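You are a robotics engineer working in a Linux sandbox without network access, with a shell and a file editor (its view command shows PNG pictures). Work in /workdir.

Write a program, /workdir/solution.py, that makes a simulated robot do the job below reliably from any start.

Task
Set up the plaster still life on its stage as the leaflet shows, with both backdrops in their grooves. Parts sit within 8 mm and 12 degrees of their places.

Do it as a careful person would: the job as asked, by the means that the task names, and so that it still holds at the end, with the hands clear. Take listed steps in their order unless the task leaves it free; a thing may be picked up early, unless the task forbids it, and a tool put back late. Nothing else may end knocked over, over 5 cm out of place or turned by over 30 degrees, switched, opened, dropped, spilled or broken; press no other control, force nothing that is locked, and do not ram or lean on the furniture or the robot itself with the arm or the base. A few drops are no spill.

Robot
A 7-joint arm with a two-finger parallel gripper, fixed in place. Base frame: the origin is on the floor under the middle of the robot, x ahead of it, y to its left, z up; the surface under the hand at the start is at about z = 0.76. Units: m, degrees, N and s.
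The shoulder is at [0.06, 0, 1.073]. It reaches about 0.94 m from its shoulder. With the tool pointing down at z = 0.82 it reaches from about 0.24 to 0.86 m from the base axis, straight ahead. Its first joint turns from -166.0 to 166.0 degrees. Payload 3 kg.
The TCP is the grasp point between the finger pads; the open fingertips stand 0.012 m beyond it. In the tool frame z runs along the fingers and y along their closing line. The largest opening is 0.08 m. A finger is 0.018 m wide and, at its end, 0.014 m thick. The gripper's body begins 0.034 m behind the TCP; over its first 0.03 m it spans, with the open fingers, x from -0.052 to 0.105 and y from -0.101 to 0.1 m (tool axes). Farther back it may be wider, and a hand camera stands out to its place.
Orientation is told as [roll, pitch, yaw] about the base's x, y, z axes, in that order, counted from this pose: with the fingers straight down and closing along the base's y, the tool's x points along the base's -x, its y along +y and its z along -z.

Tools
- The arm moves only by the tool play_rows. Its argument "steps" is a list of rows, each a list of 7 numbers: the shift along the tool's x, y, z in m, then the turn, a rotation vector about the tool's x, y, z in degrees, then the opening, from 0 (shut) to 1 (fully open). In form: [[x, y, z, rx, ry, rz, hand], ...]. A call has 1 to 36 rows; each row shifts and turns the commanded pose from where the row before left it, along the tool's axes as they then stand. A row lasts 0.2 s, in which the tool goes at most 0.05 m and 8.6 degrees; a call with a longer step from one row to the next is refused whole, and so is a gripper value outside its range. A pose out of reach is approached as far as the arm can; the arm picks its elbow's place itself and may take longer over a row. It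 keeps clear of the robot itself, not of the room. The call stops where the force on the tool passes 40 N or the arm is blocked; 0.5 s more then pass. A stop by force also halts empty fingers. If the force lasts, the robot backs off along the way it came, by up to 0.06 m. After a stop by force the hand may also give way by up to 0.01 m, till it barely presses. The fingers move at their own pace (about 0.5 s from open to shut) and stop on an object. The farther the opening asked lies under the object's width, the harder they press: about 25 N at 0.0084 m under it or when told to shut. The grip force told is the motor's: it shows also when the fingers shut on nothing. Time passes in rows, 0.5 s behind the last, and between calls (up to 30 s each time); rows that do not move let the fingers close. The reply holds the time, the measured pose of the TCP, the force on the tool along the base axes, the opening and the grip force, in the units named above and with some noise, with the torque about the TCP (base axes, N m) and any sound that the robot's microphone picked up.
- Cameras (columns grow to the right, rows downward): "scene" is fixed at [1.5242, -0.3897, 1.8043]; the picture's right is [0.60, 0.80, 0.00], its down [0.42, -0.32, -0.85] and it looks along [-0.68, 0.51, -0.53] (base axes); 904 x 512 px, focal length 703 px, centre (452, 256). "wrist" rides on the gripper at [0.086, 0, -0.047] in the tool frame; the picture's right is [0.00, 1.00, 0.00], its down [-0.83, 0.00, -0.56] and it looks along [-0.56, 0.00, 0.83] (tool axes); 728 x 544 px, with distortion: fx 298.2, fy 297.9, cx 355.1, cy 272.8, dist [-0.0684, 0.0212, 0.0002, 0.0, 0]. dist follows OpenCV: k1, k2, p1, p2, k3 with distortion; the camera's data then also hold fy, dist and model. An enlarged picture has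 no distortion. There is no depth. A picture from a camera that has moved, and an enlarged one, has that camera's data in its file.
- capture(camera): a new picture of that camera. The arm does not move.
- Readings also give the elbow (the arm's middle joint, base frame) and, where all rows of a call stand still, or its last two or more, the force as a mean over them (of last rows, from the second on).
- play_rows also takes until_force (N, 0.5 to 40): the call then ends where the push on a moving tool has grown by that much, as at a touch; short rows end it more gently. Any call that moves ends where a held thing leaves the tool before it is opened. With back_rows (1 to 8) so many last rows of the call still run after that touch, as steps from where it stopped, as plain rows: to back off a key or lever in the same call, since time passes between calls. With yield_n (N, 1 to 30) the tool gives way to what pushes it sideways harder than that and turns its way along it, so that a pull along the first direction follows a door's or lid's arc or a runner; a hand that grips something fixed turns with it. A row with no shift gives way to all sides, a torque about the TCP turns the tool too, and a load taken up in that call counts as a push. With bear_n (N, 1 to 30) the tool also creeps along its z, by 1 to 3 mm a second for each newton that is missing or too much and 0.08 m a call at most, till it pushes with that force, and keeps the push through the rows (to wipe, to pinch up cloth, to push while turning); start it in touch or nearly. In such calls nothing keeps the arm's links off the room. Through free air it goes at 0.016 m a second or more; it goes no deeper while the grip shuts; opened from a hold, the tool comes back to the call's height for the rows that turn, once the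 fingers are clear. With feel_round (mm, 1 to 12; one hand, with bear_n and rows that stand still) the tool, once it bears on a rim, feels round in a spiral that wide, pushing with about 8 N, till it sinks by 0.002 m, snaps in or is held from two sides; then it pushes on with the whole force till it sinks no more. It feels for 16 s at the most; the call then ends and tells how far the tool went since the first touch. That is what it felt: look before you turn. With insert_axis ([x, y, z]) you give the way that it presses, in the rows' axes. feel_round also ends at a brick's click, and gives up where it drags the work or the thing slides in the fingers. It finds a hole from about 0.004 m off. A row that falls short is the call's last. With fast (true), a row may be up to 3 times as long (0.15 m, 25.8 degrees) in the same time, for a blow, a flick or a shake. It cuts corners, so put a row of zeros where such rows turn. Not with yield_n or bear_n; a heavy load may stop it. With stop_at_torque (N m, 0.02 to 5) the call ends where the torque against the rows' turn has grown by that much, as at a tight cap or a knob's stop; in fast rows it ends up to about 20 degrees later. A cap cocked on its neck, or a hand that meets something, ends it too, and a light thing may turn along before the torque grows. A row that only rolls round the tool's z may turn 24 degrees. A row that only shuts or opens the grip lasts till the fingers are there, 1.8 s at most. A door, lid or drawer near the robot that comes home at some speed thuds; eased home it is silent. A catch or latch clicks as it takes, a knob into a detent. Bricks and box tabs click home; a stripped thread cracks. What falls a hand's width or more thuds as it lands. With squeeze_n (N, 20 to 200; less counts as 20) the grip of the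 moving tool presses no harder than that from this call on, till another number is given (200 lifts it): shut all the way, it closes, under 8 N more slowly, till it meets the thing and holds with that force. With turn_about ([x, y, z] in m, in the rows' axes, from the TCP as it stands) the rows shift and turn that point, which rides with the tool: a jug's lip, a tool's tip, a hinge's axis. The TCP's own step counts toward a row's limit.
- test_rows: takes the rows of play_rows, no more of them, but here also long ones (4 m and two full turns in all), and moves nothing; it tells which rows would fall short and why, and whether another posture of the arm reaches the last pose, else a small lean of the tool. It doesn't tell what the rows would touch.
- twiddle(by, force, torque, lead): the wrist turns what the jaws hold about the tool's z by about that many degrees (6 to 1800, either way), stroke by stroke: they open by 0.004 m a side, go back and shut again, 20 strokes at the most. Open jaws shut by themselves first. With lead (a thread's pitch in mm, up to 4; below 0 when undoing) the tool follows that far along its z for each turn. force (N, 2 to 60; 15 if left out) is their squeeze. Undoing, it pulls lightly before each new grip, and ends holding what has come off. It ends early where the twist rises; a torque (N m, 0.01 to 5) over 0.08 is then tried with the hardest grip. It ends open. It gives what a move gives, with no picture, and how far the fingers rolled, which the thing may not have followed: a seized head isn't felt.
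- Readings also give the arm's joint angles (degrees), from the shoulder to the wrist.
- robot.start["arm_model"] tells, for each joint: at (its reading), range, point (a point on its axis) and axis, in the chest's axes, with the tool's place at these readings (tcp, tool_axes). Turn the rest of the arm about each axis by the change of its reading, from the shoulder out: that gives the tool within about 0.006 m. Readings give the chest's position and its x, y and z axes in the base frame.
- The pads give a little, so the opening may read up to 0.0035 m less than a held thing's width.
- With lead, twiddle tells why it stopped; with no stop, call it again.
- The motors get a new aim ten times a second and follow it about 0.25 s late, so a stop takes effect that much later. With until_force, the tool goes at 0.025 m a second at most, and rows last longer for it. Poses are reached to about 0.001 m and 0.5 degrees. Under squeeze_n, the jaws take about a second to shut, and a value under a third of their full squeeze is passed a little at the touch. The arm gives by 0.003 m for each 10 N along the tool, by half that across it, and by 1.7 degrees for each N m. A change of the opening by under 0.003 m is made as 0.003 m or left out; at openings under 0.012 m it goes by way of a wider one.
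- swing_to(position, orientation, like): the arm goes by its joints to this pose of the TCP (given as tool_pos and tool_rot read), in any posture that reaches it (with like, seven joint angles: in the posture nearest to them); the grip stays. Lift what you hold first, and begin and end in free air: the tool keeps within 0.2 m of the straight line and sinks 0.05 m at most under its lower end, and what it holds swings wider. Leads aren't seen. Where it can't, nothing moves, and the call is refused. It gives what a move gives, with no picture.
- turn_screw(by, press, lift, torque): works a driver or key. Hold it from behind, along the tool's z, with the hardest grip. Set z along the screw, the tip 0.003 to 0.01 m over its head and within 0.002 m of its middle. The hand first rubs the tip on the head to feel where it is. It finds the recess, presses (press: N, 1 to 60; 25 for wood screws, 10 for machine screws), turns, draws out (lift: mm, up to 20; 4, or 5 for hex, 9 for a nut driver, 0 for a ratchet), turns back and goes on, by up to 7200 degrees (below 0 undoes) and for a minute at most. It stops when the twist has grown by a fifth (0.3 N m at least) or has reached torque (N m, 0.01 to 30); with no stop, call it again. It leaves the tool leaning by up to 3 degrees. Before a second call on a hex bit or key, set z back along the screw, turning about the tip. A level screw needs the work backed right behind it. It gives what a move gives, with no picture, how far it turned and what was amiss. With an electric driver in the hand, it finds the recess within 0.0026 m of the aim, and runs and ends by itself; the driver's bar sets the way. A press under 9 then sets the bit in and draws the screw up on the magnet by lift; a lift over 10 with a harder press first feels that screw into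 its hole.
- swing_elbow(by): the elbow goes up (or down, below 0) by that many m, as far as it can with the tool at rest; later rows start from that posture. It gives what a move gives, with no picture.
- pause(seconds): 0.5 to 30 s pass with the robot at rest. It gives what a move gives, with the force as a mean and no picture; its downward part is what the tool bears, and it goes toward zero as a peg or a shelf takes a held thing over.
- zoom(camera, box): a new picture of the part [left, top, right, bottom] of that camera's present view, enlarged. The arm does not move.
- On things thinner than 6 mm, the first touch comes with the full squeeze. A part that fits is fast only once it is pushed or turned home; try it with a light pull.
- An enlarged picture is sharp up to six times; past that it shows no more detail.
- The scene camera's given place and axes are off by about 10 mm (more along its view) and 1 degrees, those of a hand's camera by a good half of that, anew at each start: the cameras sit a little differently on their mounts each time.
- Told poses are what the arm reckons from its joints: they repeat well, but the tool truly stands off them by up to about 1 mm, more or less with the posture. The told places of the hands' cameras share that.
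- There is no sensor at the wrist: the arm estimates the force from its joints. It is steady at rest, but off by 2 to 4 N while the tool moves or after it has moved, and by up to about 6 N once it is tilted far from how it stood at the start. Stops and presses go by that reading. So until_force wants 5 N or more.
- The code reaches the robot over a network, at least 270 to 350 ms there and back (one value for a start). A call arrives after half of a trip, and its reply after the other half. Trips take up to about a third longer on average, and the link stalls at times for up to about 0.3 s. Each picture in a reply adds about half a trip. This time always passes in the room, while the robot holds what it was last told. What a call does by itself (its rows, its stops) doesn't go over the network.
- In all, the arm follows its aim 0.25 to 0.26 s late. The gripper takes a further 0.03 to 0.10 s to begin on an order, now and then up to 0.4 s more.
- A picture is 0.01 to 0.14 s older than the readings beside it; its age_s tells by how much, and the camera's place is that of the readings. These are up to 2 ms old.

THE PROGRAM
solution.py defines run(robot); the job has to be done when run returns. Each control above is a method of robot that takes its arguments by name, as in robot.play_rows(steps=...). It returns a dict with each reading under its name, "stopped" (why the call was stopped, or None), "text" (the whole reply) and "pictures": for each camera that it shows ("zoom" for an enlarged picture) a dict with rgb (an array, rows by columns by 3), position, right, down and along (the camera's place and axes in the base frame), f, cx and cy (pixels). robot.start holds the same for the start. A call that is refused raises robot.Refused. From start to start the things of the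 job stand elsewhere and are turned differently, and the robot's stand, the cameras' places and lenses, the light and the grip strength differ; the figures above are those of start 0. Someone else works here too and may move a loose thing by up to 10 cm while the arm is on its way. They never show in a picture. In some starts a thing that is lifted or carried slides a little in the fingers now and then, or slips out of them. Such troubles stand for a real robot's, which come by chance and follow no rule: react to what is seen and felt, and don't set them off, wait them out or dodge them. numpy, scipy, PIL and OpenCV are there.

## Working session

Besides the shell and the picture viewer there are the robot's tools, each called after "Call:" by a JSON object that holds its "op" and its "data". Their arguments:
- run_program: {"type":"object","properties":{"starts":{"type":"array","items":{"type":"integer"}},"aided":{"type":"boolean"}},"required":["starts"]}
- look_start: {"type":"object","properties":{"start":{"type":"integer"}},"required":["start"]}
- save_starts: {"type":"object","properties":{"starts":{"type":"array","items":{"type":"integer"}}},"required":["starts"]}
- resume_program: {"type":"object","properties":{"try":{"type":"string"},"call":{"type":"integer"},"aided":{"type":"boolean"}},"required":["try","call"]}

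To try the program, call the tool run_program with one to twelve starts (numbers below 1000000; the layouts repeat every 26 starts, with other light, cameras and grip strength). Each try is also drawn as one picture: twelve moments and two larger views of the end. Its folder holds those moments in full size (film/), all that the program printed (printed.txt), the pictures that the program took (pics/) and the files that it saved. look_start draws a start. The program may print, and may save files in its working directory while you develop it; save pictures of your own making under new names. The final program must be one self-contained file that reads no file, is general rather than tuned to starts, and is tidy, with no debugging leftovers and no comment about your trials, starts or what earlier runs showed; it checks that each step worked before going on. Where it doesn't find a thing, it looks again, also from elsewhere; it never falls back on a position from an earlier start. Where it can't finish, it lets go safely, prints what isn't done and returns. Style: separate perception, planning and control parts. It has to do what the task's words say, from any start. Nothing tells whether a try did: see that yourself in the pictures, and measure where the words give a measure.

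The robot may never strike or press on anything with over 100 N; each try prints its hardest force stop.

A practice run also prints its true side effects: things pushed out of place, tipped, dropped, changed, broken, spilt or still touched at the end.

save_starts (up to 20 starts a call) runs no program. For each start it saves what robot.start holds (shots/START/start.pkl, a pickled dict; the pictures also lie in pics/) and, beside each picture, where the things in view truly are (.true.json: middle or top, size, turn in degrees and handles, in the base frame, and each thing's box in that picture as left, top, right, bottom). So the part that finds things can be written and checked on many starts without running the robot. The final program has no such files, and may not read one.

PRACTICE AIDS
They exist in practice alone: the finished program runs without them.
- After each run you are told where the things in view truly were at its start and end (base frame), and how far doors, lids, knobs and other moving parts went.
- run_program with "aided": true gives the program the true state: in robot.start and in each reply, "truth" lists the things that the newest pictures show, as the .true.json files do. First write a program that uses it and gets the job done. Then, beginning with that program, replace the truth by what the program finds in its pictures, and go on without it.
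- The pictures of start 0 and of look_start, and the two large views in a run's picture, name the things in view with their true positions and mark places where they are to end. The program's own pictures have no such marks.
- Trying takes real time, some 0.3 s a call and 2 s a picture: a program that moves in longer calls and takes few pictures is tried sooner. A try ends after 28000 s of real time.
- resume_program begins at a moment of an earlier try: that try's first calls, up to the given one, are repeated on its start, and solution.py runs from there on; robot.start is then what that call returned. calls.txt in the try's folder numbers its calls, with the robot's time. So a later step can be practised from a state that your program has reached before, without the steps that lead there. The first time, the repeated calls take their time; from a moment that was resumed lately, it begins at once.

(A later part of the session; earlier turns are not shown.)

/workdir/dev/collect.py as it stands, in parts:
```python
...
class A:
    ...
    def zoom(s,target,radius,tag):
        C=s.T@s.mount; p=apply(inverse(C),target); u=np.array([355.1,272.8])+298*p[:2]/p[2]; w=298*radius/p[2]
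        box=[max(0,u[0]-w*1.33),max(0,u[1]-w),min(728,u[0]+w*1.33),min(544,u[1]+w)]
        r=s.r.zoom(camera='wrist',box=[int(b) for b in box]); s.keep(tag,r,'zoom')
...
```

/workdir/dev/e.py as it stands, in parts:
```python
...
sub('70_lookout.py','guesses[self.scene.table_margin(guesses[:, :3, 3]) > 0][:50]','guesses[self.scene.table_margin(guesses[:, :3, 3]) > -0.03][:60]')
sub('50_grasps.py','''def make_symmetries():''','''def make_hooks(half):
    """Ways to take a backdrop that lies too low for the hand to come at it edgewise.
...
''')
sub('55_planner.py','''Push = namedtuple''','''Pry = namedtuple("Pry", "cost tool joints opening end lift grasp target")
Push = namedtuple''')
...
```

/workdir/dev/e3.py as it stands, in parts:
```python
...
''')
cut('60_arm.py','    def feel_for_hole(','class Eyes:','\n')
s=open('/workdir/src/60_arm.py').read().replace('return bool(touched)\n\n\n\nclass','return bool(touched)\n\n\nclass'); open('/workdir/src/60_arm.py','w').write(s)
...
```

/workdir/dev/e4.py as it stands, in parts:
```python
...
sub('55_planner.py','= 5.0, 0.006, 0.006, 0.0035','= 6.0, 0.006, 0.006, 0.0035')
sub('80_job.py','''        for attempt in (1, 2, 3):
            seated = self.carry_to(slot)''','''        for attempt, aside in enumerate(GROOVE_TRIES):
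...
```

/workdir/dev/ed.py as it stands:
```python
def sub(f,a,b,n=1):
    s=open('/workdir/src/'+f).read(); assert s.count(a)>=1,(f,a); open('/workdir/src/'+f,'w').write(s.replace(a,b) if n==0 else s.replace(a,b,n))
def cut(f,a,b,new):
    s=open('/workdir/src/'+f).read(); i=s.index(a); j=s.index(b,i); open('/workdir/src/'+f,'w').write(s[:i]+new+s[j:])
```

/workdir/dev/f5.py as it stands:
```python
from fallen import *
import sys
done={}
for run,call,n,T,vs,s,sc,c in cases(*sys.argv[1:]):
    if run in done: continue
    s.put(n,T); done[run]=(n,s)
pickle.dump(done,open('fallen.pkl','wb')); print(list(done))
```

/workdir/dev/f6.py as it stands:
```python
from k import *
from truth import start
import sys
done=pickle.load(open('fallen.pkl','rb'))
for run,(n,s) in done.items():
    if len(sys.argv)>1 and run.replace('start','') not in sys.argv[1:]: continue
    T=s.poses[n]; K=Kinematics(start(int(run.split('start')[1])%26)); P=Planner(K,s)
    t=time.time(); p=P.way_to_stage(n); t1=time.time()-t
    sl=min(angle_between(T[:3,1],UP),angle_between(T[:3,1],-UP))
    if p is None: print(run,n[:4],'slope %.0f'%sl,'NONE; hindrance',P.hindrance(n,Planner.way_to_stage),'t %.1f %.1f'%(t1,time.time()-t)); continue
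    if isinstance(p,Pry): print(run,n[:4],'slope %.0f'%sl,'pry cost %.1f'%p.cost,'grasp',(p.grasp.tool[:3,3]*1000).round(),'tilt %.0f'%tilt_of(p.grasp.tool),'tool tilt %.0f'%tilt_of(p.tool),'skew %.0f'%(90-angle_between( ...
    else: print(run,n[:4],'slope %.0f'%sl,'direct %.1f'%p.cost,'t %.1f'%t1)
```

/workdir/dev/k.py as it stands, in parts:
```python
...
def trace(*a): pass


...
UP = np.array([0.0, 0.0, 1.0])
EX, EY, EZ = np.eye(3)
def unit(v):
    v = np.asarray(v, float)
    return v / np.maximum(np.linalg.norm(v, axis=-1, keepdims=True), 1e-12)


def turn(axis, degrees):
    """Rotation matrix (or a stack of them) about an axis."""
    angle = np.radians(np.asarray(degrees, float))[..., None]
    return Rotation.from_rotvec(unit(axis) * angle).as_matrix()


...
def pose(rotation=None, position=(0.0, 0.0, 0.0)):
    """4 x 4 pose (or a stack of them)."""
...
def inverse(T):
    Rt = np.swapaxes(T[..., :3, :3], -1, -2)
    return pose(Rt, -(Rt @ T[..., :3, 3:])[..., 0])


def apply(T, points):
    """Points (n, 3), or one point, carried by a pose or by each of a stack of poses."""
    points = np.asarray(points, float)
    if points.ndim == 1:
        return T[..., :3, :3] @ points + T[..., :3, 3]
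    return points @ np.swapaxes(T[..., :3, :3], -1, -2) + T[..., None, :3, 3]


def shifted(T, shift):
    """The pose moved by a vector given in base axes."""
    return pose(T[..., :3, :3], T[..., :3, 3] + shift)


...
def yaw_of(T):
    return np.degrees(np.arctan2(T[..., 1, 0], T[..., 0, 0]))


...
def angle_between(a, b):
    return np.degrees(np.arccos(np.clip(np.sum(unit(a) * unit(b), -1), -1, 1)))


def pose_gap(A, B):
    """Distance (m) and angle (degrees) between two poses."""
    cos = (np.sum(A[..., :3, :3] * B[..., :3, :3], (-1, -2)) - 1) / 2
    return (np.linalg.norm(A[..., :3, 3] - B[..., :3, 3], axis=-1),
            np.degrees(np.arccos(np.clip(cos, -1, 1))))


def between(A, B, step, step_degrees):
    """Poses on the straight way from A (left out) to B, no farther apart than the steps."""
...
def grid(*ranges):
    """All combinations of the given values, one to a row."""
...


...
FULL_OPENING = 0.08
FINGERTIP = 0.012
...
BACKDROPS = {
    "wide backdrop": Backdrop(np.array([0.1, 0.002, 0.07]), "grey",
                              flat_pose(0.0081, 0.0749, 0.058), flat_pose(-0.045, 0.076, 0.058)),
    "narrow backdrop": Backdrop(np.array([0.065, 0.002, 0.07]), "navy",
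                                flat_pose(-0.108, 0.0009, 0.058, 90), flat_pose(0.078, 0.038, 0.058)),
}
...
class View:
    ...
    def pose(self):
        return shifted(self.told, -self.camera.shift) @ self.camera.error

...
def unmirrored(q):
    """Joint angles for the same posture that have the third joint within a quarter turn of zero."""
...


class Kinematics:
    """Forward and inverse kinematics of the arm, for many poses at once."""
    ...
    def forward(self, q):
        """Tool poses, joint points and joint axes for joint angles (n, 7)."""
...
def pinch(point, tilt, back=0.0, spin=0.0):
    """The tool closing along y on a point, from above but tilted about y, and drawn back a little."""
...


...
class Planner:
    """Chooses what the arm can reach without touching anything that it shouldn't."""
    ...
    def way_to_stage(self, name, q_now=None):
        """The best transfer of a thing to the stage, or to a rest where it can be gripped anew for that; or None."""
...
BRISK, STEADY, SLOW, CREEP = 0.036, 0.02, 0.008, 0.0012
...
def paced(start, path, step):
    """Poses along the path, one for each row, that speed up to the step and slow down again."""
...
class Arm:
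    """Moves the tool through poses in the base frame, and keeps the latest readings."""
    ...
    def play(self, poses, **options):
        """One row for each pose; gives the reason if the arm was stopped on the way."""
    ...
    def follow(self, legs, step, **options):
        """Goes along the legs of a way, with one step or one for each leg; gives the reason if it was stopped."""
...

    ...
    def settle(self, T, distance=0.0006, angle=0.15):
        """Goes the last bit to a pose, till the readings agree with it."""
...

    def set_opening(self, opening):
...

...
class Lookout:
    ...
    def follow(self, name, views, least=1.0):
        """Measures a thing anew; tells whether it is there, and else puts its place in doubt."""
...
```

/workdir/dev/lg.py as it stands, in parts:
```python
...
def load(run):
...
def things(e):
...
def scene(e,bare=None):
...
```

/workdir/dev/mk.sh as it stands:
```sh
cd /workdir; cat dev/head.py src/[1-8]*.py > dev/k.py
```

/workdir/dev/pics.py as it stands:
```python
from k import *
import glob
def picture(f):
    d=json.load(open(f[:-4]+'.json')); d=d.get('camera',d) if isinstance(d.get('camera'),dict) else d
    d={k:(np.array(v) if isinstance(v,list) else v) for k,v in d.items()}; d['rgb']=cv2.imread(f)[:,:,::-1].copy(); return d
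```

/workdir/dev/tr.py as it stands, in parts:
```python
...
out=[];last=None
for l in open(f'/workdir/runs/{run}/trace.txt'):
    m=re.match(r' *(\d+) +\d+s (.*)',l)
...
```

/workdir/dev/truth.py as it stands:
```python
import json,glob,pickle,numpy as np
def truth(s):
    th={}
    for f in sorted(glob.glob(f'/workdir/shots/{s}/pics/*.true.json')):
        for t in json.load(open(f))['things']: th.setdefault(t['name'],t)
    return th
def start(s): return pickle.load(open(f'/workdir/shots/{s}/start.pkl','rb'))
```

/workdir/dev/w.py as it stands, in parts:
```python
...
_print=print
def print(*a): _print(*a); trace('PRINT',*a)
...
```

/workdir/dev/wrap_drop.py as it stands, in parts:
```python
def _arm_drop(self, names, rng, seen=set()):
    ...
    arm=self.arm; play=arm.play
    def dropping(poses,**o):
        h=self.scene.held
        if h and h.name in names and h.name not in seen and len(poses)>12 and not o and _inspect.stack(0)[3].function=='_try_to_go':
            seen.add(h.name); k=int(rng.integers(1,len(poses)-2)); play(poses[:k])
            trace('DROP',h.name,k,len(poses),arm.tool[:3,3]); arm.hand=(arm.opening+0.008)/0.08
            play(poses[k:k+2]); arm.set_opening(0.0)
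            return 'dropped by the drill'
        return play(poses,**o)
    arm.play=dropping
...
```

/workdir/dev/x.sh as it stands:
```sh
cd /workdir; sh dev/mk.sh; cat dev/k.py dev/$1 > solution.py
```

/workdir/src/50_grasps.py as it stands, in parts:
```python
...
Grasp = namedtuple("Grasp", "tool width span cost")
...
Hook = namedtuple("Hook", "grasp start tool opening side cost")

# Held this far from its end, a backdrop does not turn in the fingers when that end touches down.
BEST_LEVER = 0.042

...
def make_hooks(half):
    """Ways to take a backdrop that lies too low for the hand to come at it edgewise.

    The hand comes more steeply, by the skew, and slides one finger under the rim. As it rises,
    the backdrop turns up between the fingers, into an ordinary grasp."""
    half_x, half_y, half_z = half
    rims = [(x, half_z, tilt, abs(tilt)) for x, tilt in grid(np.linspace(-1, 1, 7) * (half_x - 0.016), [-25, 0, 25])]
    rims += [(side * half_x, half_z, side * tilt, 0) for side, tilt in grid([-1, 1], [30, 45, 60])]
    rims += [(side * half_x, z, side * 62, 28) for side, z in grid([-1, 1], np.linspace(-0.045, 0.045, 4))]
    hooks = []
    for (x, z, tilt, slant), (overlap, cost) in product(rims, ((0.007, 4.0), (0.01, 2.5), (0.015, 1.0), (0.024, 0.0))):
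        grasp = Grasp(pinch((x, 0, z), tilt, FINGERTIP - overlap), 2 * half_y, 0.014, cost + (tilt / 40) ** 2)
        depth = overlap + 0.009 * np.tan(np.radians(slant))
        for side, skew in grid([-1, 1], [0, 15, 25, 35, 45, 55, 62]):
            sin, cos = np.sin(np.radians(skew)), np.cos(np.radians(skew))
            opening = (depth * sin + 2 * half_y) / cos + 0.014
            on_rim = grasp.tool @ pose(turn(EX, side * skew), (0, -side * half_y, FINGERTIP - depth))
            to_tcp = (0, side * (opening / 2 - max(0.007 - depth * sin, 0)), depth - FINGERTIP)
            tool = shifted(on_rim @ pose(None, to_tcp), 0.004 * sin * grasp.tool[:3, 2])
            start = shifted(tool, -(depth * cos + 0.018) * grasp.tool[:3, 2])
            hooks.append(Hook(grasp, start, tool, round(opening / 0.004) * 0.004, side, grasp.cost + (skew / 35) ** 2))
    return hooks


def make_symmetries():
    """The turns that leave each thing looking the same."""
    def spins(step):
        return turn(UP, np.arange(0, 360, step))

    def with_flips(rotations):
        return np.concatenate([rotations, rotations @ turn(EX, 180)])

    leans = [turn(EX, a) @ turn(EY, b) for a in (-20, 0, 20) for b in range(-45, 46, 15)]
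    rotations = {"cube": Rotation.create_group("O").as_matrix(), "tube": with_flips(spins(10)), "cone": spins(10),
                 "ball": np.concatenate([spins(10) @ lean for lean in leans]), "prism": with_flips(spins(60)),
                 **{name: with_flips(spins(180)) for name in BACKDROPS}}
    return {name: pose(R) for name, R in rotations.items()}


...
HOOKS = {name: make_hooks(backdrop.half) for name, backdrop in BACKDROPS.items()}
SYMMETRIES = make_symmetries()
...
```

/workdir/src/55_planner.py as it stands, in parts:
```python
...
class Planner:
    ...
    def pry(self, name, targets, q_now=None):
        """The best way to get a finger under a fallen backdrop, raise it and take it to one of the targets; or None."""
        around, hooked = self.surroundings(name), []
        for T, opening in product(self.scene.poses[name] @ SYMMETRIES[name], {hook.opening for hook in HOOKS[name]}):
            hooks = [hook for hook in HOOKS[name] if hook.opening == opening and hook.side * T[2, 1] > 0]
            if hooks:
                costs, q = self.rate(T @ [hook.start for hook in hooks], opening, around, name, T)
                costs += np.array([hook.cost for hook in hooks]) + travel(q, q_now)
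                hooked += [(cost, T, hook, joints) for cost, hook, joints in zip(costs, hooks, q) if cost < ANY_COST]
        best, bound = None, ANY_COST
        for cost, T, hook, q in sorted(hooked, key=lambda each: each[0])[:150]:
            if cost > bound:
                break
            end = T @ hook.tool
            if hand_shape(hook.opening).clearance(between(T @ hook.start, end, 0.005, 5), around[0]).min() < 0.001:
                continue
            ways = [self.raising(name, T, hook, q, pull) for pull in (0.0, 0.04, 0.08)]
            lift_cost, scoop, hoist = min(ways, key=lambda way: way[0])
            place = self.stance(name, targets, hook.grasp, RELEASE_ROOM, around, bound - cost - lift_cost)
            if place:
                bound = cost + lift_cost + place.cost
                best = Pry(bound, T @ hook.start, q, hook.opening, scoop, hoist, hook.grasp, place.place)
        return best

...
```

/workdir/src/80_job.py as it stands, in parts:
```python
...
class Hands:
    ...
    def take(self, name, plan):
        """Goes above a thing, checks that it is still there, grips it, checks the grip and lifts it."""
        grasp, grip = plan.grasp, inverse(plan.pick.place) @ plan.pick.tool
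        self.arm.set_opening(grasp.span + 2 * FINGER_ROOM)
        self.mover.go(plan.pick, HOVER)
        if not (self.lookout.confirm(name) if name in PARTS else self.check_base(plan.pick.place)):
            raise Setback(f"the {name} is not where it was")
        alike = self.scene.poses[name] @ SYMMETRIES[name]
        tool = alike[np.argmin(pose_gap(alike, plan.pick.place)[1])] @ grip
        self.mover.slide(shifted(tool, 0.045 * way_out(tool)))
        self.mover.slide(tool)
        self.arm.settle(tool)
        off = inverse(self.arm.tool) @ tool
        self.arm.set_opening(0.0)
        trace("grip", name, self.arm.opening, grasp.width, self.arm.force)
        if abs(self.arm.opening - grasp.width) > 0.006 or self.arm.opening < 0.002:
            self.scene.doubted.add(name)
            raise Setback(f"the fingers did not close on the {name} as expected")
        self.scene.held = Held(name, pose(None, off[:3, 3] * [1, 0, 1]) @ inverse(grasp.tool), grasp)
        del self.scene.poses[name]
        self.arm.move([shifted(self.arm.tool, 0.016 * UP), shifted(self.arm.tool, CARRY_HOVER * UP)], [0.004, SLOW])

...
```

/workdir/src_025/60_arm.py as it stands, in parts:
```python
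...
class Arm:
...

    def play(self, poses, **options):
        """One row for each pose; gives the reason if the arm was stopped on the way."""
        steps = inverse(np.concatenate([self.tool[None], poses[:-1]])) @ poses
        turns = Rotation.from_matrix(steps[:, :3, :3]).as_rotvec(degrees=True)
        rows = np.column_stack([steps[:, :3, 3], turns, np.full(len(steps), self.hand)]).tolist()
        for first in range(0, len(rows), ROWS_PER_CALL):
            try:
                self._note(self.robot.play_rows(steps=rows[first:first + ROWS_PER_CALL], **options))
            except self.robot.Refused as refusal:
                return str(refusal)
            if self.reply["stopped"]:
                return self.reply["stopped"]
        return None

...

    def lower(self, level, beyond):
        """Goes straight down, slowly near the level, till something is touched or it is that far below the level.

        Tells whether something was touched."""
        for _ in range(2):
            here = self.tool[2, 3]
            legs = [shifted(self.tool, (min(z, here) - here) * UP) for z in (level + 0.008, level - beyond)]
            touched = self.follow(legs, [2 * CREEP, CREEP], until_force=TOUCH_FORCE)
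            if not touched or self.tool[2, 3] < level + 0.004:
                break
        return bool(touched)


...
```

```bash
cd /workdir/dev; cat > t_pry.py <<'E'
from lg import *
from truth import start
import sys
L,b=load(sys.argv[1]); call=int(sys.argv[2]); n=sys.argv[3]+' backdrop'
es=[e for e in L if e['call']>call]; e=es[0]
for x in [y for y in L if call-4<=y['call']<=call]+es[:2]:
    t=things(x).get(n); print(x['call'],t and (t['centre'],t['yaw'],t['tilt'],t['foot_top_z']))
s=scene([y for y in L if y['call']<=call][-1],b); T=s.poses[n]; print('est',T[:3,3],yaw_of(T),angle_between(T[:3,1],UP))
K=Kinematics(start(int(sys.argv[1].split('start')[1])%26)); P=Planner(K,s); p=P.way_to_stage(n)
np.set_printoptions(precision=1,suppress=True)
print(p.opening,p.grasp.tool[:3,3]*1000,p.tool[:3,3]*1000); print(p.scoop[:,:3,3]*1000); print(p.hoist[:,:3,3]*1000)
for S in (p.tool,p.scoop[0]):
    for sd in (1,-1): print('pad tip in plate',apply(inverse(T)@S,np.array([[x,sd*p.opening/2,0.012] for x in (-0.009,0.009)]))*1000)
pickle.dump((T,p),open('pry.pkl','wb'))
E
python t_pry.py 030_start53 74 wide
```

```text
70 ([0.484, 0.468, 0.78], 26.0, 90, [0.778, 0.782])
72 ([0.484, 0.468, 0.78], 26.0, 90, [0.778, 0.782])
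74 ([0.484, 0.468, 0.78], 26.0, 90, [0.778, 0.782])
86 ([0.48, 0.472, 0.78], 30.0, 90, [0.778, 0.782])
88 ([0.48, 0.472, 0.78], 30.0, 90, [0.778, 0.782])
est [0.48396215 0.46847304 0.77981435] -154.16373198648628 0.38974723512817044
0.036000000000000004 [84.  0. 75.] [592.2 437.6 790.8]
[[583.  456.7 790.6]
 [581.7 459.3 818.3]
 [578.4 466.1 845.2]
 [573.2 476.7 870.5]]
[[575.6 471.8 883.1]
 [567.2 489.2 902.9]
 [557.5 509.1 919. ]
 [557.5 509.1 949. ]]
pad tip in plate [[-93.    8.3 -53.5]
 [-75.    8.3 -53.5]]
pad tip in plate [[-93.   -8.6 -85.3]
 [-75.   -8.6 -85.3]]
pad tip in plate [[-93.    8.3 -32.3]
 [-75.    8.3 -32.3]]
pad tip in plate [[-93.   -8.6 -64. ]
 [-75.   -8.6 -64. ]]
```

```bash
cd /workdir/dev; cat > w3.py <<'E'
CAP=5000
def run(robot):
    _STATE['f']=open('trace.txt','w'); _STATE['j']=open('joints.txt','w')
    arm=Arm(robot); half=BACKDROPS['wide backdrop'].half; hx,hy,hz=half
    def truth():
        t=robot.capture(camera='scene')['truth']
        if isinstance(t,dict): t=[x for v in t.values() for x in (v if isinstance(v,list) else [])]
        return [x for x in t if isinstance(x,dict) and 'wide' in x.get('name','')][0]
    for x,depth,skew,gl,gu,sq,step in VARIANTS:
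        t=truth(); T=pose(turn(UP,t['yaw'])@turn(EX,90),t['centre']); side=1
        if (T[:3,2]@(arm.tool[:3,3]-T[:3,3]))<0: T=T@pose(turn(EY,180))
        x=x*np.sign(T[:3,0]@(arm.tool[:3,3]-T[:3,3])); sin,cos=np.sin(np.radians(skew)),np.cos(np.radians(skew))
        g=min((pinch((x,0,hz),0,FINGERTIP-depth,spin) for spin in (0,180)),key=lambda g:pose_gap(T@g,arm.tool)[1])
        side=np.sign((T@g)[2,1])
        opening=(depth*sin+2*hy)/cos+gl+gu
        on_rim=g@pose(turn(EX,side*skew),(0,-side*hy,FINGERTIP-depth))
        tool=T@on_rim@pose(None,(0,side*(opening/2-gl),depth-FINGERTIP)); start=tool@pose(None,(0,0,-0.025))
        arm.set_opening(opening); arm.follow([shifted(start,0.03*UP),start],SLOW); arm.settle(start); st=arm.follow([tool,tool],0.003,until_force=11); f0=arm.force
        inward=unit(tool[:3,2]*[1,1,0]); a=np.radians(np.linspace(0,40,6))[:,None]
        path=shifted(tool,0.14*np.sin(a)*UP+0.14*(1-np.cos(a))*inward)
        arm.hand=0.0; arm.play(np.concatenate([arm.tool[None],paced(arm.tool,path,step)]),squeeze_n=sq)
        t2=truth(); _print((x,depth,skew,gl,gu,sq,step),'open %.1f'%(opening*1000),st,f0,'->',arm.opening,t['centre'],t['yaw'],t2['centre'],t2['tilt'])
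        if arm.opening>0.002:
            arm.follow([path[::-1][:-1]],0.004); arm.follow([shifted(tool,0.004*UP)],0.004,until_force=8); arm.set_opening(opening+0.004); arm.follow([start],SLOW)
        arm.follow([shifted(start,0.08*UP)],SLOW)
VARIANTS=[(0.084,0.009,62,0.004,0.0015,200,0.004),(0.084,0.009,62,0.004,0.0,20,0.004),(0.084,0.007,62,0.004,0.0015,200,0.004),(0.084,0.009,62,0.002,0.0,200,0.008),(0.084,0.006,55,0.003,0.001,200,0.004)]
E
cat wrap.py w3.py > w.py; sh x.sh w.py
```

```text
(no output)
```

Call:
{"op": "resume_program", "data": {"try": "030_start53", "call": 76, "aided": true}}

```text
start 53: the program ran to its end; ended at 368 s after 46 calls; force stops 1, the hardest at 40 N; side effects: none; picture: runs/031_start53/film.png
truly, at the start (base frame, m): still-life stage middle [0.523, 0.591, 0.769], turned -146.0 degrees; wide backdrop middle [0.144, 0.664, 0.834], turned -3.0 degrees; narrow backdrop middle [0.265, 0.62, 0.834], turned -3.0 degrees; plaster cube middle [0.135, 0.464, 0.791], turned 93.0 degrees; plaster tube middle [-0.047, 0.582, 0.78], turned 92.0 degrees; plaster cone middle [-0.053, 0.525, 0.771], turned 28.0 degrees; plaster ball middle [0.251, 0.525, 0.798], turned -122.0 degrees; plaster prism middle [0.105, 0.545, 0.802], turned 128.0 degrees; cast board middle [0.185, 0.585, 0.768], turned -3.0 degrees
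truly, at the end (base frame, m): still-life stage middle [0.497, 0.571, 0.769], turned -145.0 degrees; wide backdrop middle [0.446, 0.511, 0.78], turned 43.0 degrees; narrow backdrop middle [0.265, 0.62, 0.834], turned -3.0 degrees; plaster tube middle [-0.047, 0.582, 0.78], turned 92.0 degrees; plaster cone middle [-0.053, 0.525, 0.771], turned 28.0 degrees; plaster ball middle [0.251, 0.525, 0.798], turned -122.0 degrees; plaster prism middle [0.105, 0.545, 0.802], turned 128.0 degrees; cast board middle [0.185, 0.585, 0.768], turned -3.0 degrees; plain ear cup middle [0.801, 0.83, 0.801], turned to 0.0 degrees (shut 0.0, open 95.0); folding headphones middle [0.788, 0.868, 0.784], turned 0.0 degrees; still-life leaflet middle [0.268, 0.84, 0.893], turned 0.0 degrees
truly, parts that move: sharpener crank turns from 0 (shut) to 360 (open) degrees: 0 at the start, 0 to 0 on the way, 0 at the end; plain ear cup turns from 0 (shut) to 95 (open) degrees: 0 at the start, 0 to 0 on the way, 0 at the end; eraser case lid turns from 0 (shut) to 120 (open) degrees: -0 at the start, -0 to -0 on the way, -0 at the end; keyed ear cup turns from 0 (shut) to 95 (open) degrees: 0 at the start, 0 to 0 on the way, 0 at the end
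(np.float64(0.084), 0.009, 62, 0.004, 0.0015, 200, 0.004) open 30.9 None [ 0.6 -1.4  2.6] -> 0.0 [0.484, 0.468, 0.78] 26.0 [0.473, 0.477, 0.78] 90
(np.float64(0.084), 0.009, 62, 0.004, 0.0, 20, 0.004) open 29.4 None [ 1.8 -1.8  2.1] -> 0.0 [0.473, 0.477, 0.78] 35.0 [0.465, 0.488, 0.78] 90
(np.float64(0.084), 0.007, 62, 0.004, 0.0015, 200, 0.004) open 27.2 None [ 1.4 -1.2  1.9] -> 0.0 [0.465, 0.488, 0.78] 36.0 [0.46, 0.496, 0.78] 90
(np.float64(0.084), 0.009, 62, 0.002, 0.0, 200, 0.008) open 27.4 None [ 1.6 -1.8  2. ] -> 0.0201 [0.46, 0.496, 0.78] 37.0 [0.449, 0.511, 0.78] 90
(np.float64(0.084), 0.006, 55, 0.003, 0.001, 200, 0.004) open 19.5 stopped in row 10: the force on the tool changed by as much as was asked; the commanded pose now lies on the row's line, as far along as the tool got [ 2.1 -2.2  2. ] -> 0.0 [0.449, 0.51, 0.78] 41.0 [0.446, 0.511, 0.78] 90
```

```bash
cd /workdir/dev; python - <<'E'
s=open('w3.py').read()
a=s.index("        arm.hand=0.0; arm.play("); b=s.index("        t2=truth()")
s=s[:a]+'''        def pic(l): robot.zoom(camera='wrist',box=[270,60,440,187]); _print(l,'%.1f'%(arm.opening*1000),arm.reply['grip_force'],arm.force,(arm.tool-tool)[:3,3]*1000)
        pic('hook')
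        for o in (opening-0.004,opening-0.008):
            arm.set_opening(o); pic('close')
        arm.follow([path[1]],0.003); pic('rise')
        arm.set_opening(opening-0.014); pic('close')
        arm.follow([path[2]],0.003); pic('rise')
'''+s[b:]
s=s[:s.index('VARIANTS=[')]+'VARIANTS=[(0.084,0.009,62,0.003,0.001,200,0.004)]\n'
open('w4.py','w').write(s)
E
cat wrap.py w4.py > w.py; sh x.sh w.py
```

```text
(no output)
```

Call:
{"op": "resume_program", "data": {"try": "030_start53", "call": 76, "aided": true}}

```text
start 53: the program ran to its end; ended at 294 s after 22 calls; force stops 0; side effects: none; picture: runs/032_start53/film.png
truly, at the start (base frame, m): still-life stage middle [0.523, 0.591, 0.769], turned -146.0 degrees; wide backdrop middle [0.144, 0.664, 0.834], turned -3.0 degrees; narrow backdrop middle [0.265, 0.62, 0.834], turned -3.0 degrees; plaster cube middle [0.135, 0.464, 0.791], turned 93.0 degrees; plaster tube middle [-0.047, 0.582, 0.78], turned 92.0 degrees; plaster cone middle [-0.053, 0.525, 0.771], turned 28.0 degrees; plaster ball middle [0.251, 0.525, 0.798], turned -122.0 degrees; plaster prism middle [0.105, 0.545, 0.802], turned 128.0 degrees; cast board middle [0.185, 0.585, 0.768], turned -3.0 degrees
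truly, at the end (base frame, m): still-life stage middle [0.502, 0.569, 0.769], turned -147.0 degrees; wide backdrop middle [0.481, 0.471, 0.78], turned 28.0 degrees; narrow backdrop middle [0.265, 0.62, 0.834], turned -3.0 degrees; plaster tube middle [-0.047, 0.582, 0.78], turned 92.0 degrees; plaster cone middle [-0.053, 0.525, 0.771], turned 28.0 degrees; plaster ball middle [0.251, 0.525, 0.798], turned -122.0 degrees; plaster prism middle [0.105, 0.545, 0.802], turned 128.0 degrees; cast board middle [0.185, 0.585, 0.768], turned -3.0 degrees
truly, parts that move: plain ear cup turns from 0 (shut) to 95 (open) degrees: 0 at the start, 0 to 0 on the way, 0 at the end
hook 29.8 0.1 [ 0.9 -1.8  2.9] [0.43554751 0.35474906 0.74736462]
close 25.7 0.0 [ 1.1 -1.9  2.4] [0.53554751 0.25474906 0.54736462]
close 22.3 1.7 [ 1.4 -2.1  3.3] [0.73554751 0.15474906 0.94736462]
rise 21.7 0.0 [ 1.  -1.3  0.7] [-0.76445249  1.35474906 18.84736462]
close 15.8 0.0 [ 1.  -2.1  0.7] [-0.86445249  1.45474906 18.84736462]
rise 15.8 0.1 [ 1.5 -1.8  0.1] [-3.06445249  4.45474906 39.24736462]
(np.float64(0.084), 0.009, 62, 0.003, 0.001, 200, 0.004) open 29.4 None [ 0.9 -1.8  2.9] -> 0.0158 [0.484, 0.468, 0.78] 26.0 [0.482, 0.471, 0.78] 90
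```

```bash
cd /workdir/dev; python - <<'E'
import glob,cv2,numpy as np
fs=sorted(glob.glob('/workdir/runs/032_start53/pics/*zoom.png'))[-6:]; print(fs)
ims=[cv2.resize(cv2.imread(f),(520,390)) for f in fs]
cv2.imwrite('s.png',np.vstack([np.hstack(ims[:3]),np.hstack(ims[3:])]))
E
```

```text
['/workdir/runs/032_start53/pics/106_zoom.png', '/workdir/runs/032_start53/pics/108_zoom.png', '/workdir/runs/032_start53/pics/111_zoom.png', '/workdir/runs/032_start53/pics/113_zoom.png', '/workdir/runs/032_start53/pics/115_zoom.png', '/workdir/runs/032_start53/pics/117_zoom.png']
```

View /workdir/dev/s.png

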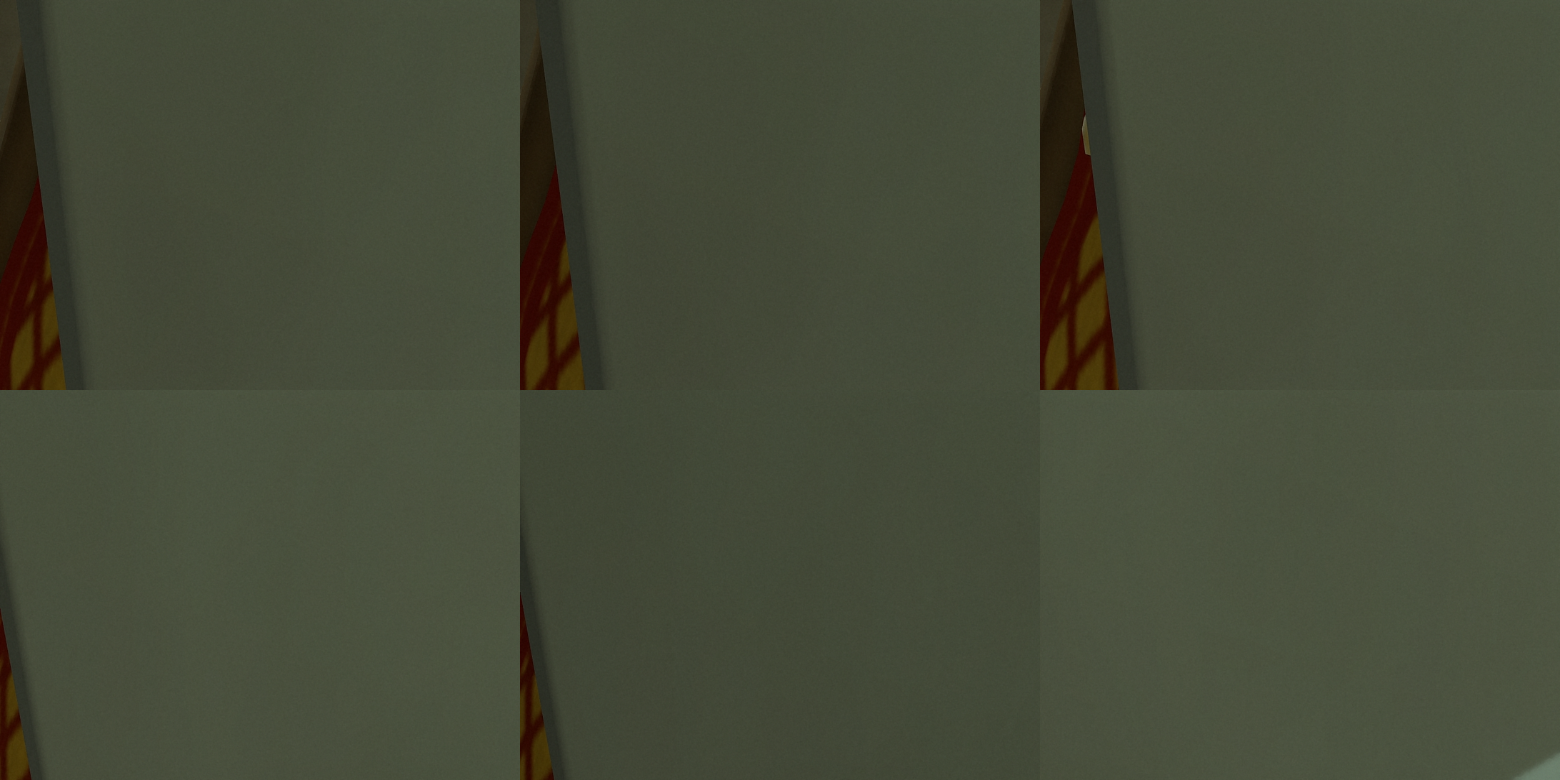

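```bash
cd /workdir/dev; sed -i 's/box=\[270,60,440,187\]/box=[245,280,465,444]/; s/for o in (opening-0.004,opening-0.008)/for o in (opening-0.008,opening-0.012)/; s/opening-0.014/opening-0.017/' w4.py; cat wrap.py w4.py > w.py; sh x.sh w.py
```

```text
(no output)
```

Call:
{"op": "resume_program", "data": {"try": "030_start53", "call": 76, "aided": true}}

```text
start 53: the program ran to its end; ended at 292 s after 21 calls; force stops 0; side effects: none; picture: runs/033_start53/film.png
truly, at the start (base frame, m): still-life stage middle [0.523, 0.591, 0.769], turned -146.0 degrees; wide backdrop middle [0.144, 0.664, 0.834], turned -3.0 degrees; narrow backdrop middle [0.265, 0.62, 0.834], turned -3.0 degrees; plaster cube middle [0.135, 0.464, 0.791], turned 93.0 degrees; plaster tube middle [-0.047, 0.582, 0.78], turned 92.0 degrees; plaster cone middle [-0.053, 0.525, 0.771], turned 28.0 degrees; plaster ball middle [0.251, 0.525, 0.798], turned -122.0 degrees; plaster prism middle [0.105, 0.545, 0.802], turned 128.0 degrees; cast board middle [0.185, 0.585, 0.768], turned -3.0 degrees
truly, at the end (base frame, m): still-life stage middle [0.502, 0.569, 0.769], turned -147.0 degrees; wide backdrop middle [0.48, 0.472, 0.78], turned 28.0 degrees; narrow backdrop middle [0.265, 0.62, 0.834], turned -3.0 degrees; plaster tube middle [-0.047, 0.582, 0.78], turned 92.0 degrees; plaster cone middle [-0.053, 0.525, 0.771], turned 28.0 degrees; plaster ball middle [0.251, 0.525, 0.798], turned -122.0 degrees; plaster prism middle [0.105, 0.545, 0.802], turned 128.0 degrees; cast board middle [0.185, 0.585, 0.768], turned -3.0 degrees
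truly, parts that move: plain ear cup turns from 0 (shut) to 95 (open) degrees: 0 at the start, 0 to 0 on the way, 0 at the end
hook 29.8 0.1 [ 1.2 -1.6  2.8] [-0.46445249 -0.14525094  0.34736462]
close 22.0 1.2 [ 1.4 -1.9  2.3] [-0.36445249  0.05474906  0.04736462]
close 17.0 0.4 [ 0.4 -2.   2.2] [-0.46445249  0.05474906  0.04736462]
rise 17.0 0.0 [ 1.3 -1.5  0.2] [-0.46445249  0.95474906 19.14736462]
close 12.1 0.0 [ 1.  -1.5  0.1] [-0.46445249  1.05474906 19.14736462]
rise 12.1 0.1 [ 1.2 -1.   1. ] [-2.66445249  4.45474906 39.34736462]
(np.float64(0.084), 0.009, 62, 0.003, 0.001, 200, 0.004) open 29.4 None [ 1.2 -1.6  2.8] -> 0.0121 [0.484, 0.468, 0.78] 26.0 [0.48, 0.472, 0.78] 90
```

```bash
cd /workdir/dev; python - <<'E'
import glob,cv2,numpy as np
fs=sorted(glob.glob('/workdir/runs/033_start53/pics/*zoom.png'))[-6:]
ims=[cv2.resize(np.clip((cv2.imread(f)/255.)**0.55*300,0,255).astype('uint8'),(480,360)) for f in fs]
cv2.imwrite('s.png',np.vstack([np.hstack(ims[:3]),np.hstack(ims[3:])]))
E
```

```text
(no output)
```

View /workdir/dev/s.png

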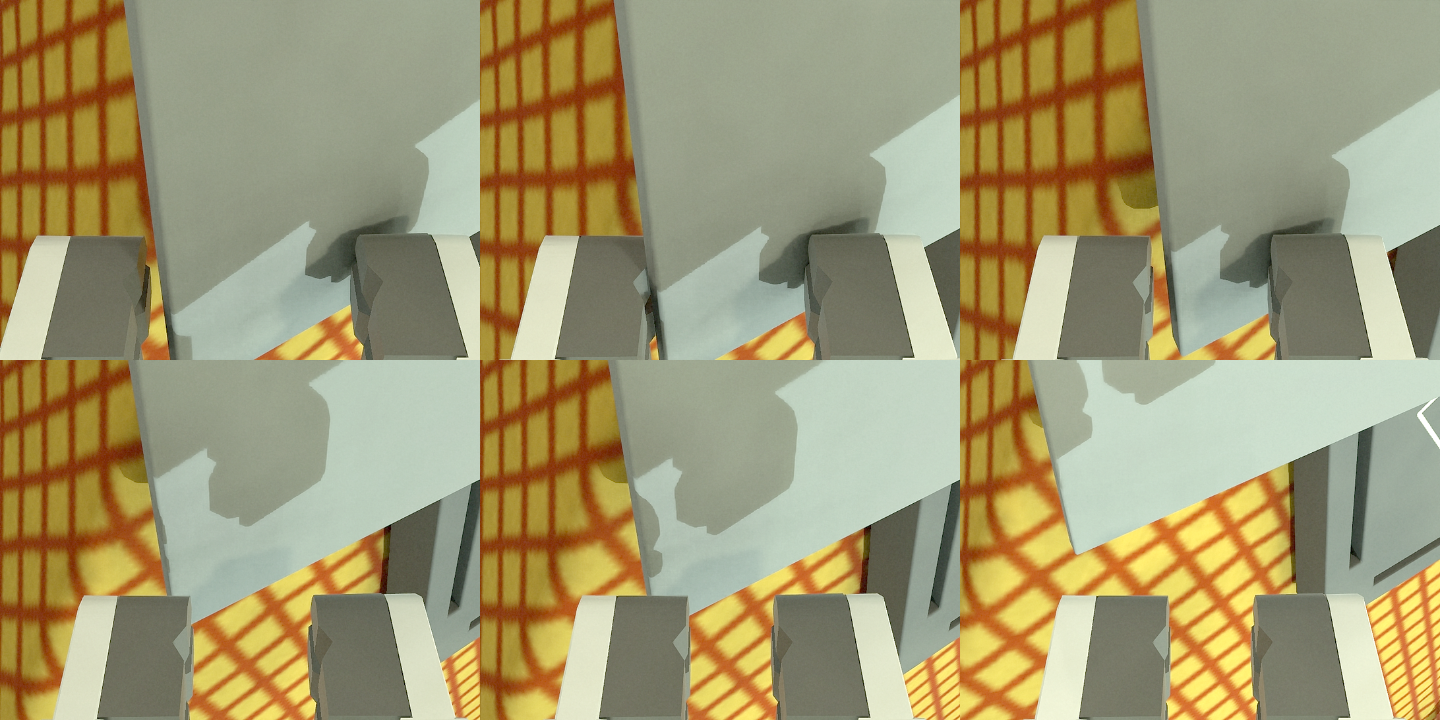

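```bash
cd /workdir/dev; cat > t_pry2.py <<'E'
from lg import *
from truth import start
import sys,re
for d in sorted(glob.glob('/workdir/runs/027*')+glob.glob('/workdir/runs/030*')):
    tr=open(d+'/trace.txt').read(); run=os.path.basename(d)
    ms=list(re.finditer(r'(\d+) +\d+s plan (\w+) backdrop .* Pry',tr))
    if not ms: continue
    L,b=load(run); J={int(l.split()[0]):json.loads(l[l.index('['):l.index(']')+1]) for l in open(d+'/joints.txt')}
    K=Kinematics(start(int(run.split('start')[1])%26))
    for m in ms:
        call=int(m[1]); n=m[2]+' backdrop'; h=re.search(r'(\d+) +\d+s hook (\S+)',tr[m.end():]); ok=re.search(r'pried (\S+)',tr[m.end():])
        if not h: continue
        T=scene([y for y in L if y['call']<=call][-1],b).poses[n]; S=K.forward(unmirrored(np.array(J[int(h[1])],float))[None])[0][0]
        sk=angle_between(S[:3,1],T[:3,1]); print(run,call,'slope %.0f'%min(angle_between(T[:3,1],UP),angle_between(T[:3,1],-UP)),'skew %.0f'%min(sk,180-sk),'pad slope %.0f'%np.degrees(np.arccos(abs(S[2,1]))),'hook',h[2],'pried',ok[1])
E
python t_pry2.py
```

```text
027_start19 209 slope 25 skew 81 pad slope 71 hook 0 pried 0
027_start52 101 slope 27 skew 33 pad slope 49 hook 0.0137 pried 0.0036
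027_start53 125 slope 0 skew 62 pad slope 61 hook 0 pried 0
027_start53 145 slope 0 skew 62 pad slope 62 hook 0 pried 0
027_start53 165 slope 0 skew 63 pad slope 63 hook 0 pried 0
027_start59 52 slope 30 skew 62 pad slope 80 hook 0 pried 0
027_start59 73 slope 15 skew 52 pad slope 60 hook 0.0224 pried 0.0036
030_start1 72 slope 10 skew 61 pad slope 57 hook 0 pried 0
030_start14 57 slope 10 skew 54 pad slope 59 hook 0.0103 pried 0.0038
030_start19 108 slope 90 skew 1 pad slope 90 hook 0.0036 pried 0.0036
030_start52 99 slope 26 skew 44 pad slope 58 hook 0.0115 pried 0.0036
030_start53 74 slope 0 skew 62 pad slope 62 hook 0 pried 0
030_start53 94 slope 0 skew 63 pad slope 63 hook 0 pried 0
030_start53 114 slope 1 skew 63 pad slope 63 hook 0 pried 0
030_start56 56 slope 13 skew 33 pad slope 41 hook 0.0114 pried 0.0038
030_start59 52 slope 32 skew 62 pad slope 81 hook 0 pried 0
030_start59 73 slope 31 skew 56 pad slope 74 hook 0 pried 0
030_start59 94 slope 30 skew 62 pad slope 78 hook 0 pried 0
030_start60 50 slope 46 skew 43 pad slope 86 hook 0.0124 pried 0.0038
030_start64 52 slope 23 skew 61 pad slope 74 hook 0.0039 pried 0.0039
```

```bash
cd /workdir/dev; python - <<'E'
from ed import *
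cut('50_grasps.py','    rims = [(x, half_z','def make_symmetries','''    rims = [(x, half_z, tilt, abs(tilt), abs(x))
            for x, tilt in grid(np.linspace(-1, 1, 7) * (half_x - 0.016), [-25, 0, 25])]
    rims += [(side * half_x, half_z, side * tilt, 0, 0.03) for side, tilt in grid([-1, 1], [30, 45, 60])]
    rims += [(side * half_x, z, side * 62, 28, abs(z)) for side, z in grid([-1, 1], np.linspace(-0.045, 0.045, 4))]
    hooks = []
    for (x, z, tilt, slant, lever), (overlap, cost) in product(rims, HOOK_OVERLAPS):
        grasp = Grasp(pinch((x, 0, z), tilt, FINGERTIP - overlap), 2 * half_y, 0.014, cost + (tilt / 40) ** 2)
        depth = overlap + 0.009 * np.tan(np.radians(slant))
        for side, skew, opening in grid([-1, 1], [0, 15, 25, 35, 43, 49, 55], HOOK_OPENINGS):
            sin, cos = np.sin(np.radians(skew)), np.cos(np.radians(skew))
            if (depth * sin + 2 * half_y) / cos + 0.012 < opening:
                on_rim = grasp.tool @ pose(turn(EX, side * skew), (0, -side * half_y, FINGERTIP - depth))
                to_tcp = (0, side * (opening / 2 - max(0.007 - 2 * depth * sin, 0)), depth - FINGERTIP)
                tool = shifted(on_rim @ pose(None, to_tcp), 0.004 * sin * grasp.tool[:3, 2])
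                start = shifted(tool, -(depth * cos + 0.018) * grasp.tool[:3, 2])
                risk = (skew / 43) ** 4 * (1 + lever / 0.05)
                hooks.append(Hook(grasp, start, tool, opening, side, grasp.cost + risk + 6 * opening))
    return hooks


''')
sub('50_grasps.py','''
# Held this far from''','''HOOK_OPENINGS = (0.03, FULL_OPENING)
HOOK_OVERLAPS = ((0.007, 4.0), (0.01, 2.5), (0.015, 1.0), (0.024, 0.0))

# Held this far from''')
sub('55_planner.py','''product(self.scene.poses[name] @ SYMMETRIES[name], {hook.opening for hook in HOOKS[name]}):''','''product(self.scene.poses[name] @ SYMMETRIES[name], HOOK_OPENINGS):''')
sub('60_arm.py','''    def play(self, poses, **options):
        """One row for each pose; gives the reason if the arm was stopped on the way."""''','''    def play(self, poses, hands=None, **options):
        """One row for each pose; gives the reason if the arm was stopped on the way."""''')
sub('60_arm.py','np.full(len(steps), self.hand)]','np.full(len(steps), self.hand if hands is None else hands)]')
sub('60_arm.py','''    def lower(self, level''','''    def narrow(self, opening, T):
        """Closes the fingers to an opening in step with going to a pose close by."""
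        poses = between(self.tool, T, 0.002, 1)
        hands, self.hand = np.linspace(self.hand, opening / FULL_OPENING, len(poses)), opening / FULL_OPENING
        self.play(poses, hands)

    def lower(self, level''')
sub('80_job.py','''        self.arm.set_opening(0.0)
        trace("hook"''','''        self.arm.narrow(0.016, plan.hoist[0])
        self.arm.set_opening(0.0)
        trace("hook"''')
E
sed -i 's/def dropping(poses,\*\*o):/def dropping(poses,*a,**o):/; s/return play(poses,\*\*o)/return play(poses,*a,**o)/' wrap_drop.py
sh mk.sh; python f5.py 023 024 027 030 >/dev/null; sed -i "s/'open',p.opening,/'open',p.opening,'pad %.0f'%np.degrees(np.arccos(abs(p.tool[2,1]))),'stage' if s.is_over('stage',p.target) else 'board',/" f6.py; python f6.py | grep -v direct
```

```text
023_start14 wide slope 8 pry cost 7.8 grasp [ 0.  0. 72.] tilt 0 tool tilt 34 skew 49 open 0.08 pad 56 stage t 0.9
024_start52 narr slope 29 pry cost 3.3 grasp [-11.   0.  59.] tilt 25 tool tilt 48 skew 35 open 0.08 pad 53 stage t 1.8
024_start53 wide slope 0 NONE; hindrance None t 1.0 2.2
024_start54 wide slope 20 NONE; hindrance prism t 3.5 9.0
024_start55 wide slope 11 NONE; hindrance ball t 1.4 2.5
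024_start56 wide slope 12 pry cost 4.7 grasp [94.  0. 60.] tilt 30 tool tilt 42 skew 43 open 0.08 pad 50 stage t 2.4
024_start59 wide slope 26 pry cost 12.6 grasp [102.   0.  71.] tilt 60 tool tilt 30 skew 55 open 0.08 pad 70 stage t 1.9
024_start61 narr slope 28 pry cost 3.2 grasp [-11.   0.  59.] tilt 25 tool tilt 34 skew 35 open 0.08 pad 60 stage t 3.7
024_start63 narr slope 0 pry cost 13.6 grasp [49.  0. 75.] tilt 0 tool tilt 41 skew 49 open 0.08 pad 49 stage t 0.8
027_start1 wide slope 11 pry cost 15.4 grasp [102.   0. -14.] tilt 62 tool tilt 41 skew 55 open 0.08 pad 50 board t 7.8
027_start18 wide slope 0 NONE; hindrance None t 0.3 0.6
027_start19 narr slope 25 NONE; hindrance wide backdrop t 1.4 2.6
027_start5 narr slope 11 NONE; hindrance None t 1.0 1.6
027_start52 narr slope 27 pry cost 3.4 grasp [-28.   0.  59.] tilt 25 tool tilt 48 skew 35 open 0.08 pad 52 stage t 1.2
027_start53 wide slope 0 pry cost 12.0 grasp [ 0.  0. 75.] tilt 0 tool tilt 41 skew 49 open 0.08 pad 49 stage t 0.4
027_start55 wide slope 33 NONE; hindrance narrow backdrop t 1.9 3.3
027_start59 wide slope 30 pry cost 15.5 grasp [102.   0.  71.] tilt 60 tool tilt 31 skew 55 open 0.08 pad 73 stage t 1.5
027_start61 narr slope 1 NONE; hindrance None t 1.3 4.5
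030_start1 wide slope 10 pry cost 15.5 grasp [102.   0. -14.] tilt 62 tool tilt 41 skew 55 open 0.08 pad 51 board t 5.2
030_start14 wide slope 9 pry cost 9.7 grasp [97.  0. 68.] tilt 60 tool tilt 43 skew 43 open 0.08 pad 48 stage t 2.7
030_start19 narr slope 90 pry cost 5.5 grasp [54.  0.  9.] tilt 62 tool tilt 28 skew 0 open 0.03 pad 90 stage t 2.5
030_start52 narr slope 26 pry cost 3.4 grasp [-28.   0.  59.] tilt 25 tool tilt 48 skew 35 open 0.08 pad 51 stage t 1.9
030_start53 wide slope 0 pry cost 12.0 grasp [ 0.  0. 75.] tilt 0 tool tilt 41 skew 49 open 0.08 pad 49 stage t 0.5
030_start56 wide slope 12 pry cost 3.8 grasp [51.  0. 59.] tilt 25 tool tilt 51 skew 35 open 0.08 pad 41 stage t 1.9
030_start59 wide slope 32 pry cost 12.0 grasp [97.  0. 68.] tilt 60 tool tilt 32 skew 55 open 0.08 pad 74 stage t 1.5
030_start60 wide slope 46 pry cost 2.7 grasp [94.  0. 60.] tilt 30 tool tilt 25 skew 35 open 0.08 pad 78 stage t 1.6
030_start64 wide slope 24 pry cost 18.1 grasp [104.   0.  47.] tilt 62 tool tilt 35 skew 49 open 0.08 pad 63 stage t 4.3
```

```bash
cd /workdir/dev; cat wrap.py wrap_drop.py w1.py > w.py; sh x.sh w.py; cat > dr.sh <<'E'
cd /workdir; for d in runs/$1_start*; do echo "== ${d#*start}: $(grep -A300 "DROP" $d/trace.txt | grep "DROP\|plan\|pried\|PRINT\|hindr\|CAP\|STOP\|Error" | grep -v "by the drill" | sed 's/ backdrop//g; s/^ *\([0-9]*\) *[0-9]*s/\1/; s/\[[^]]*\]//g; s/PRINT //; s/Setback: //; s/  */ /g' | cut -c1-70 | head -${2:-16} | tr '\n' '|')"; done
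E
```

```text
(no output)
```

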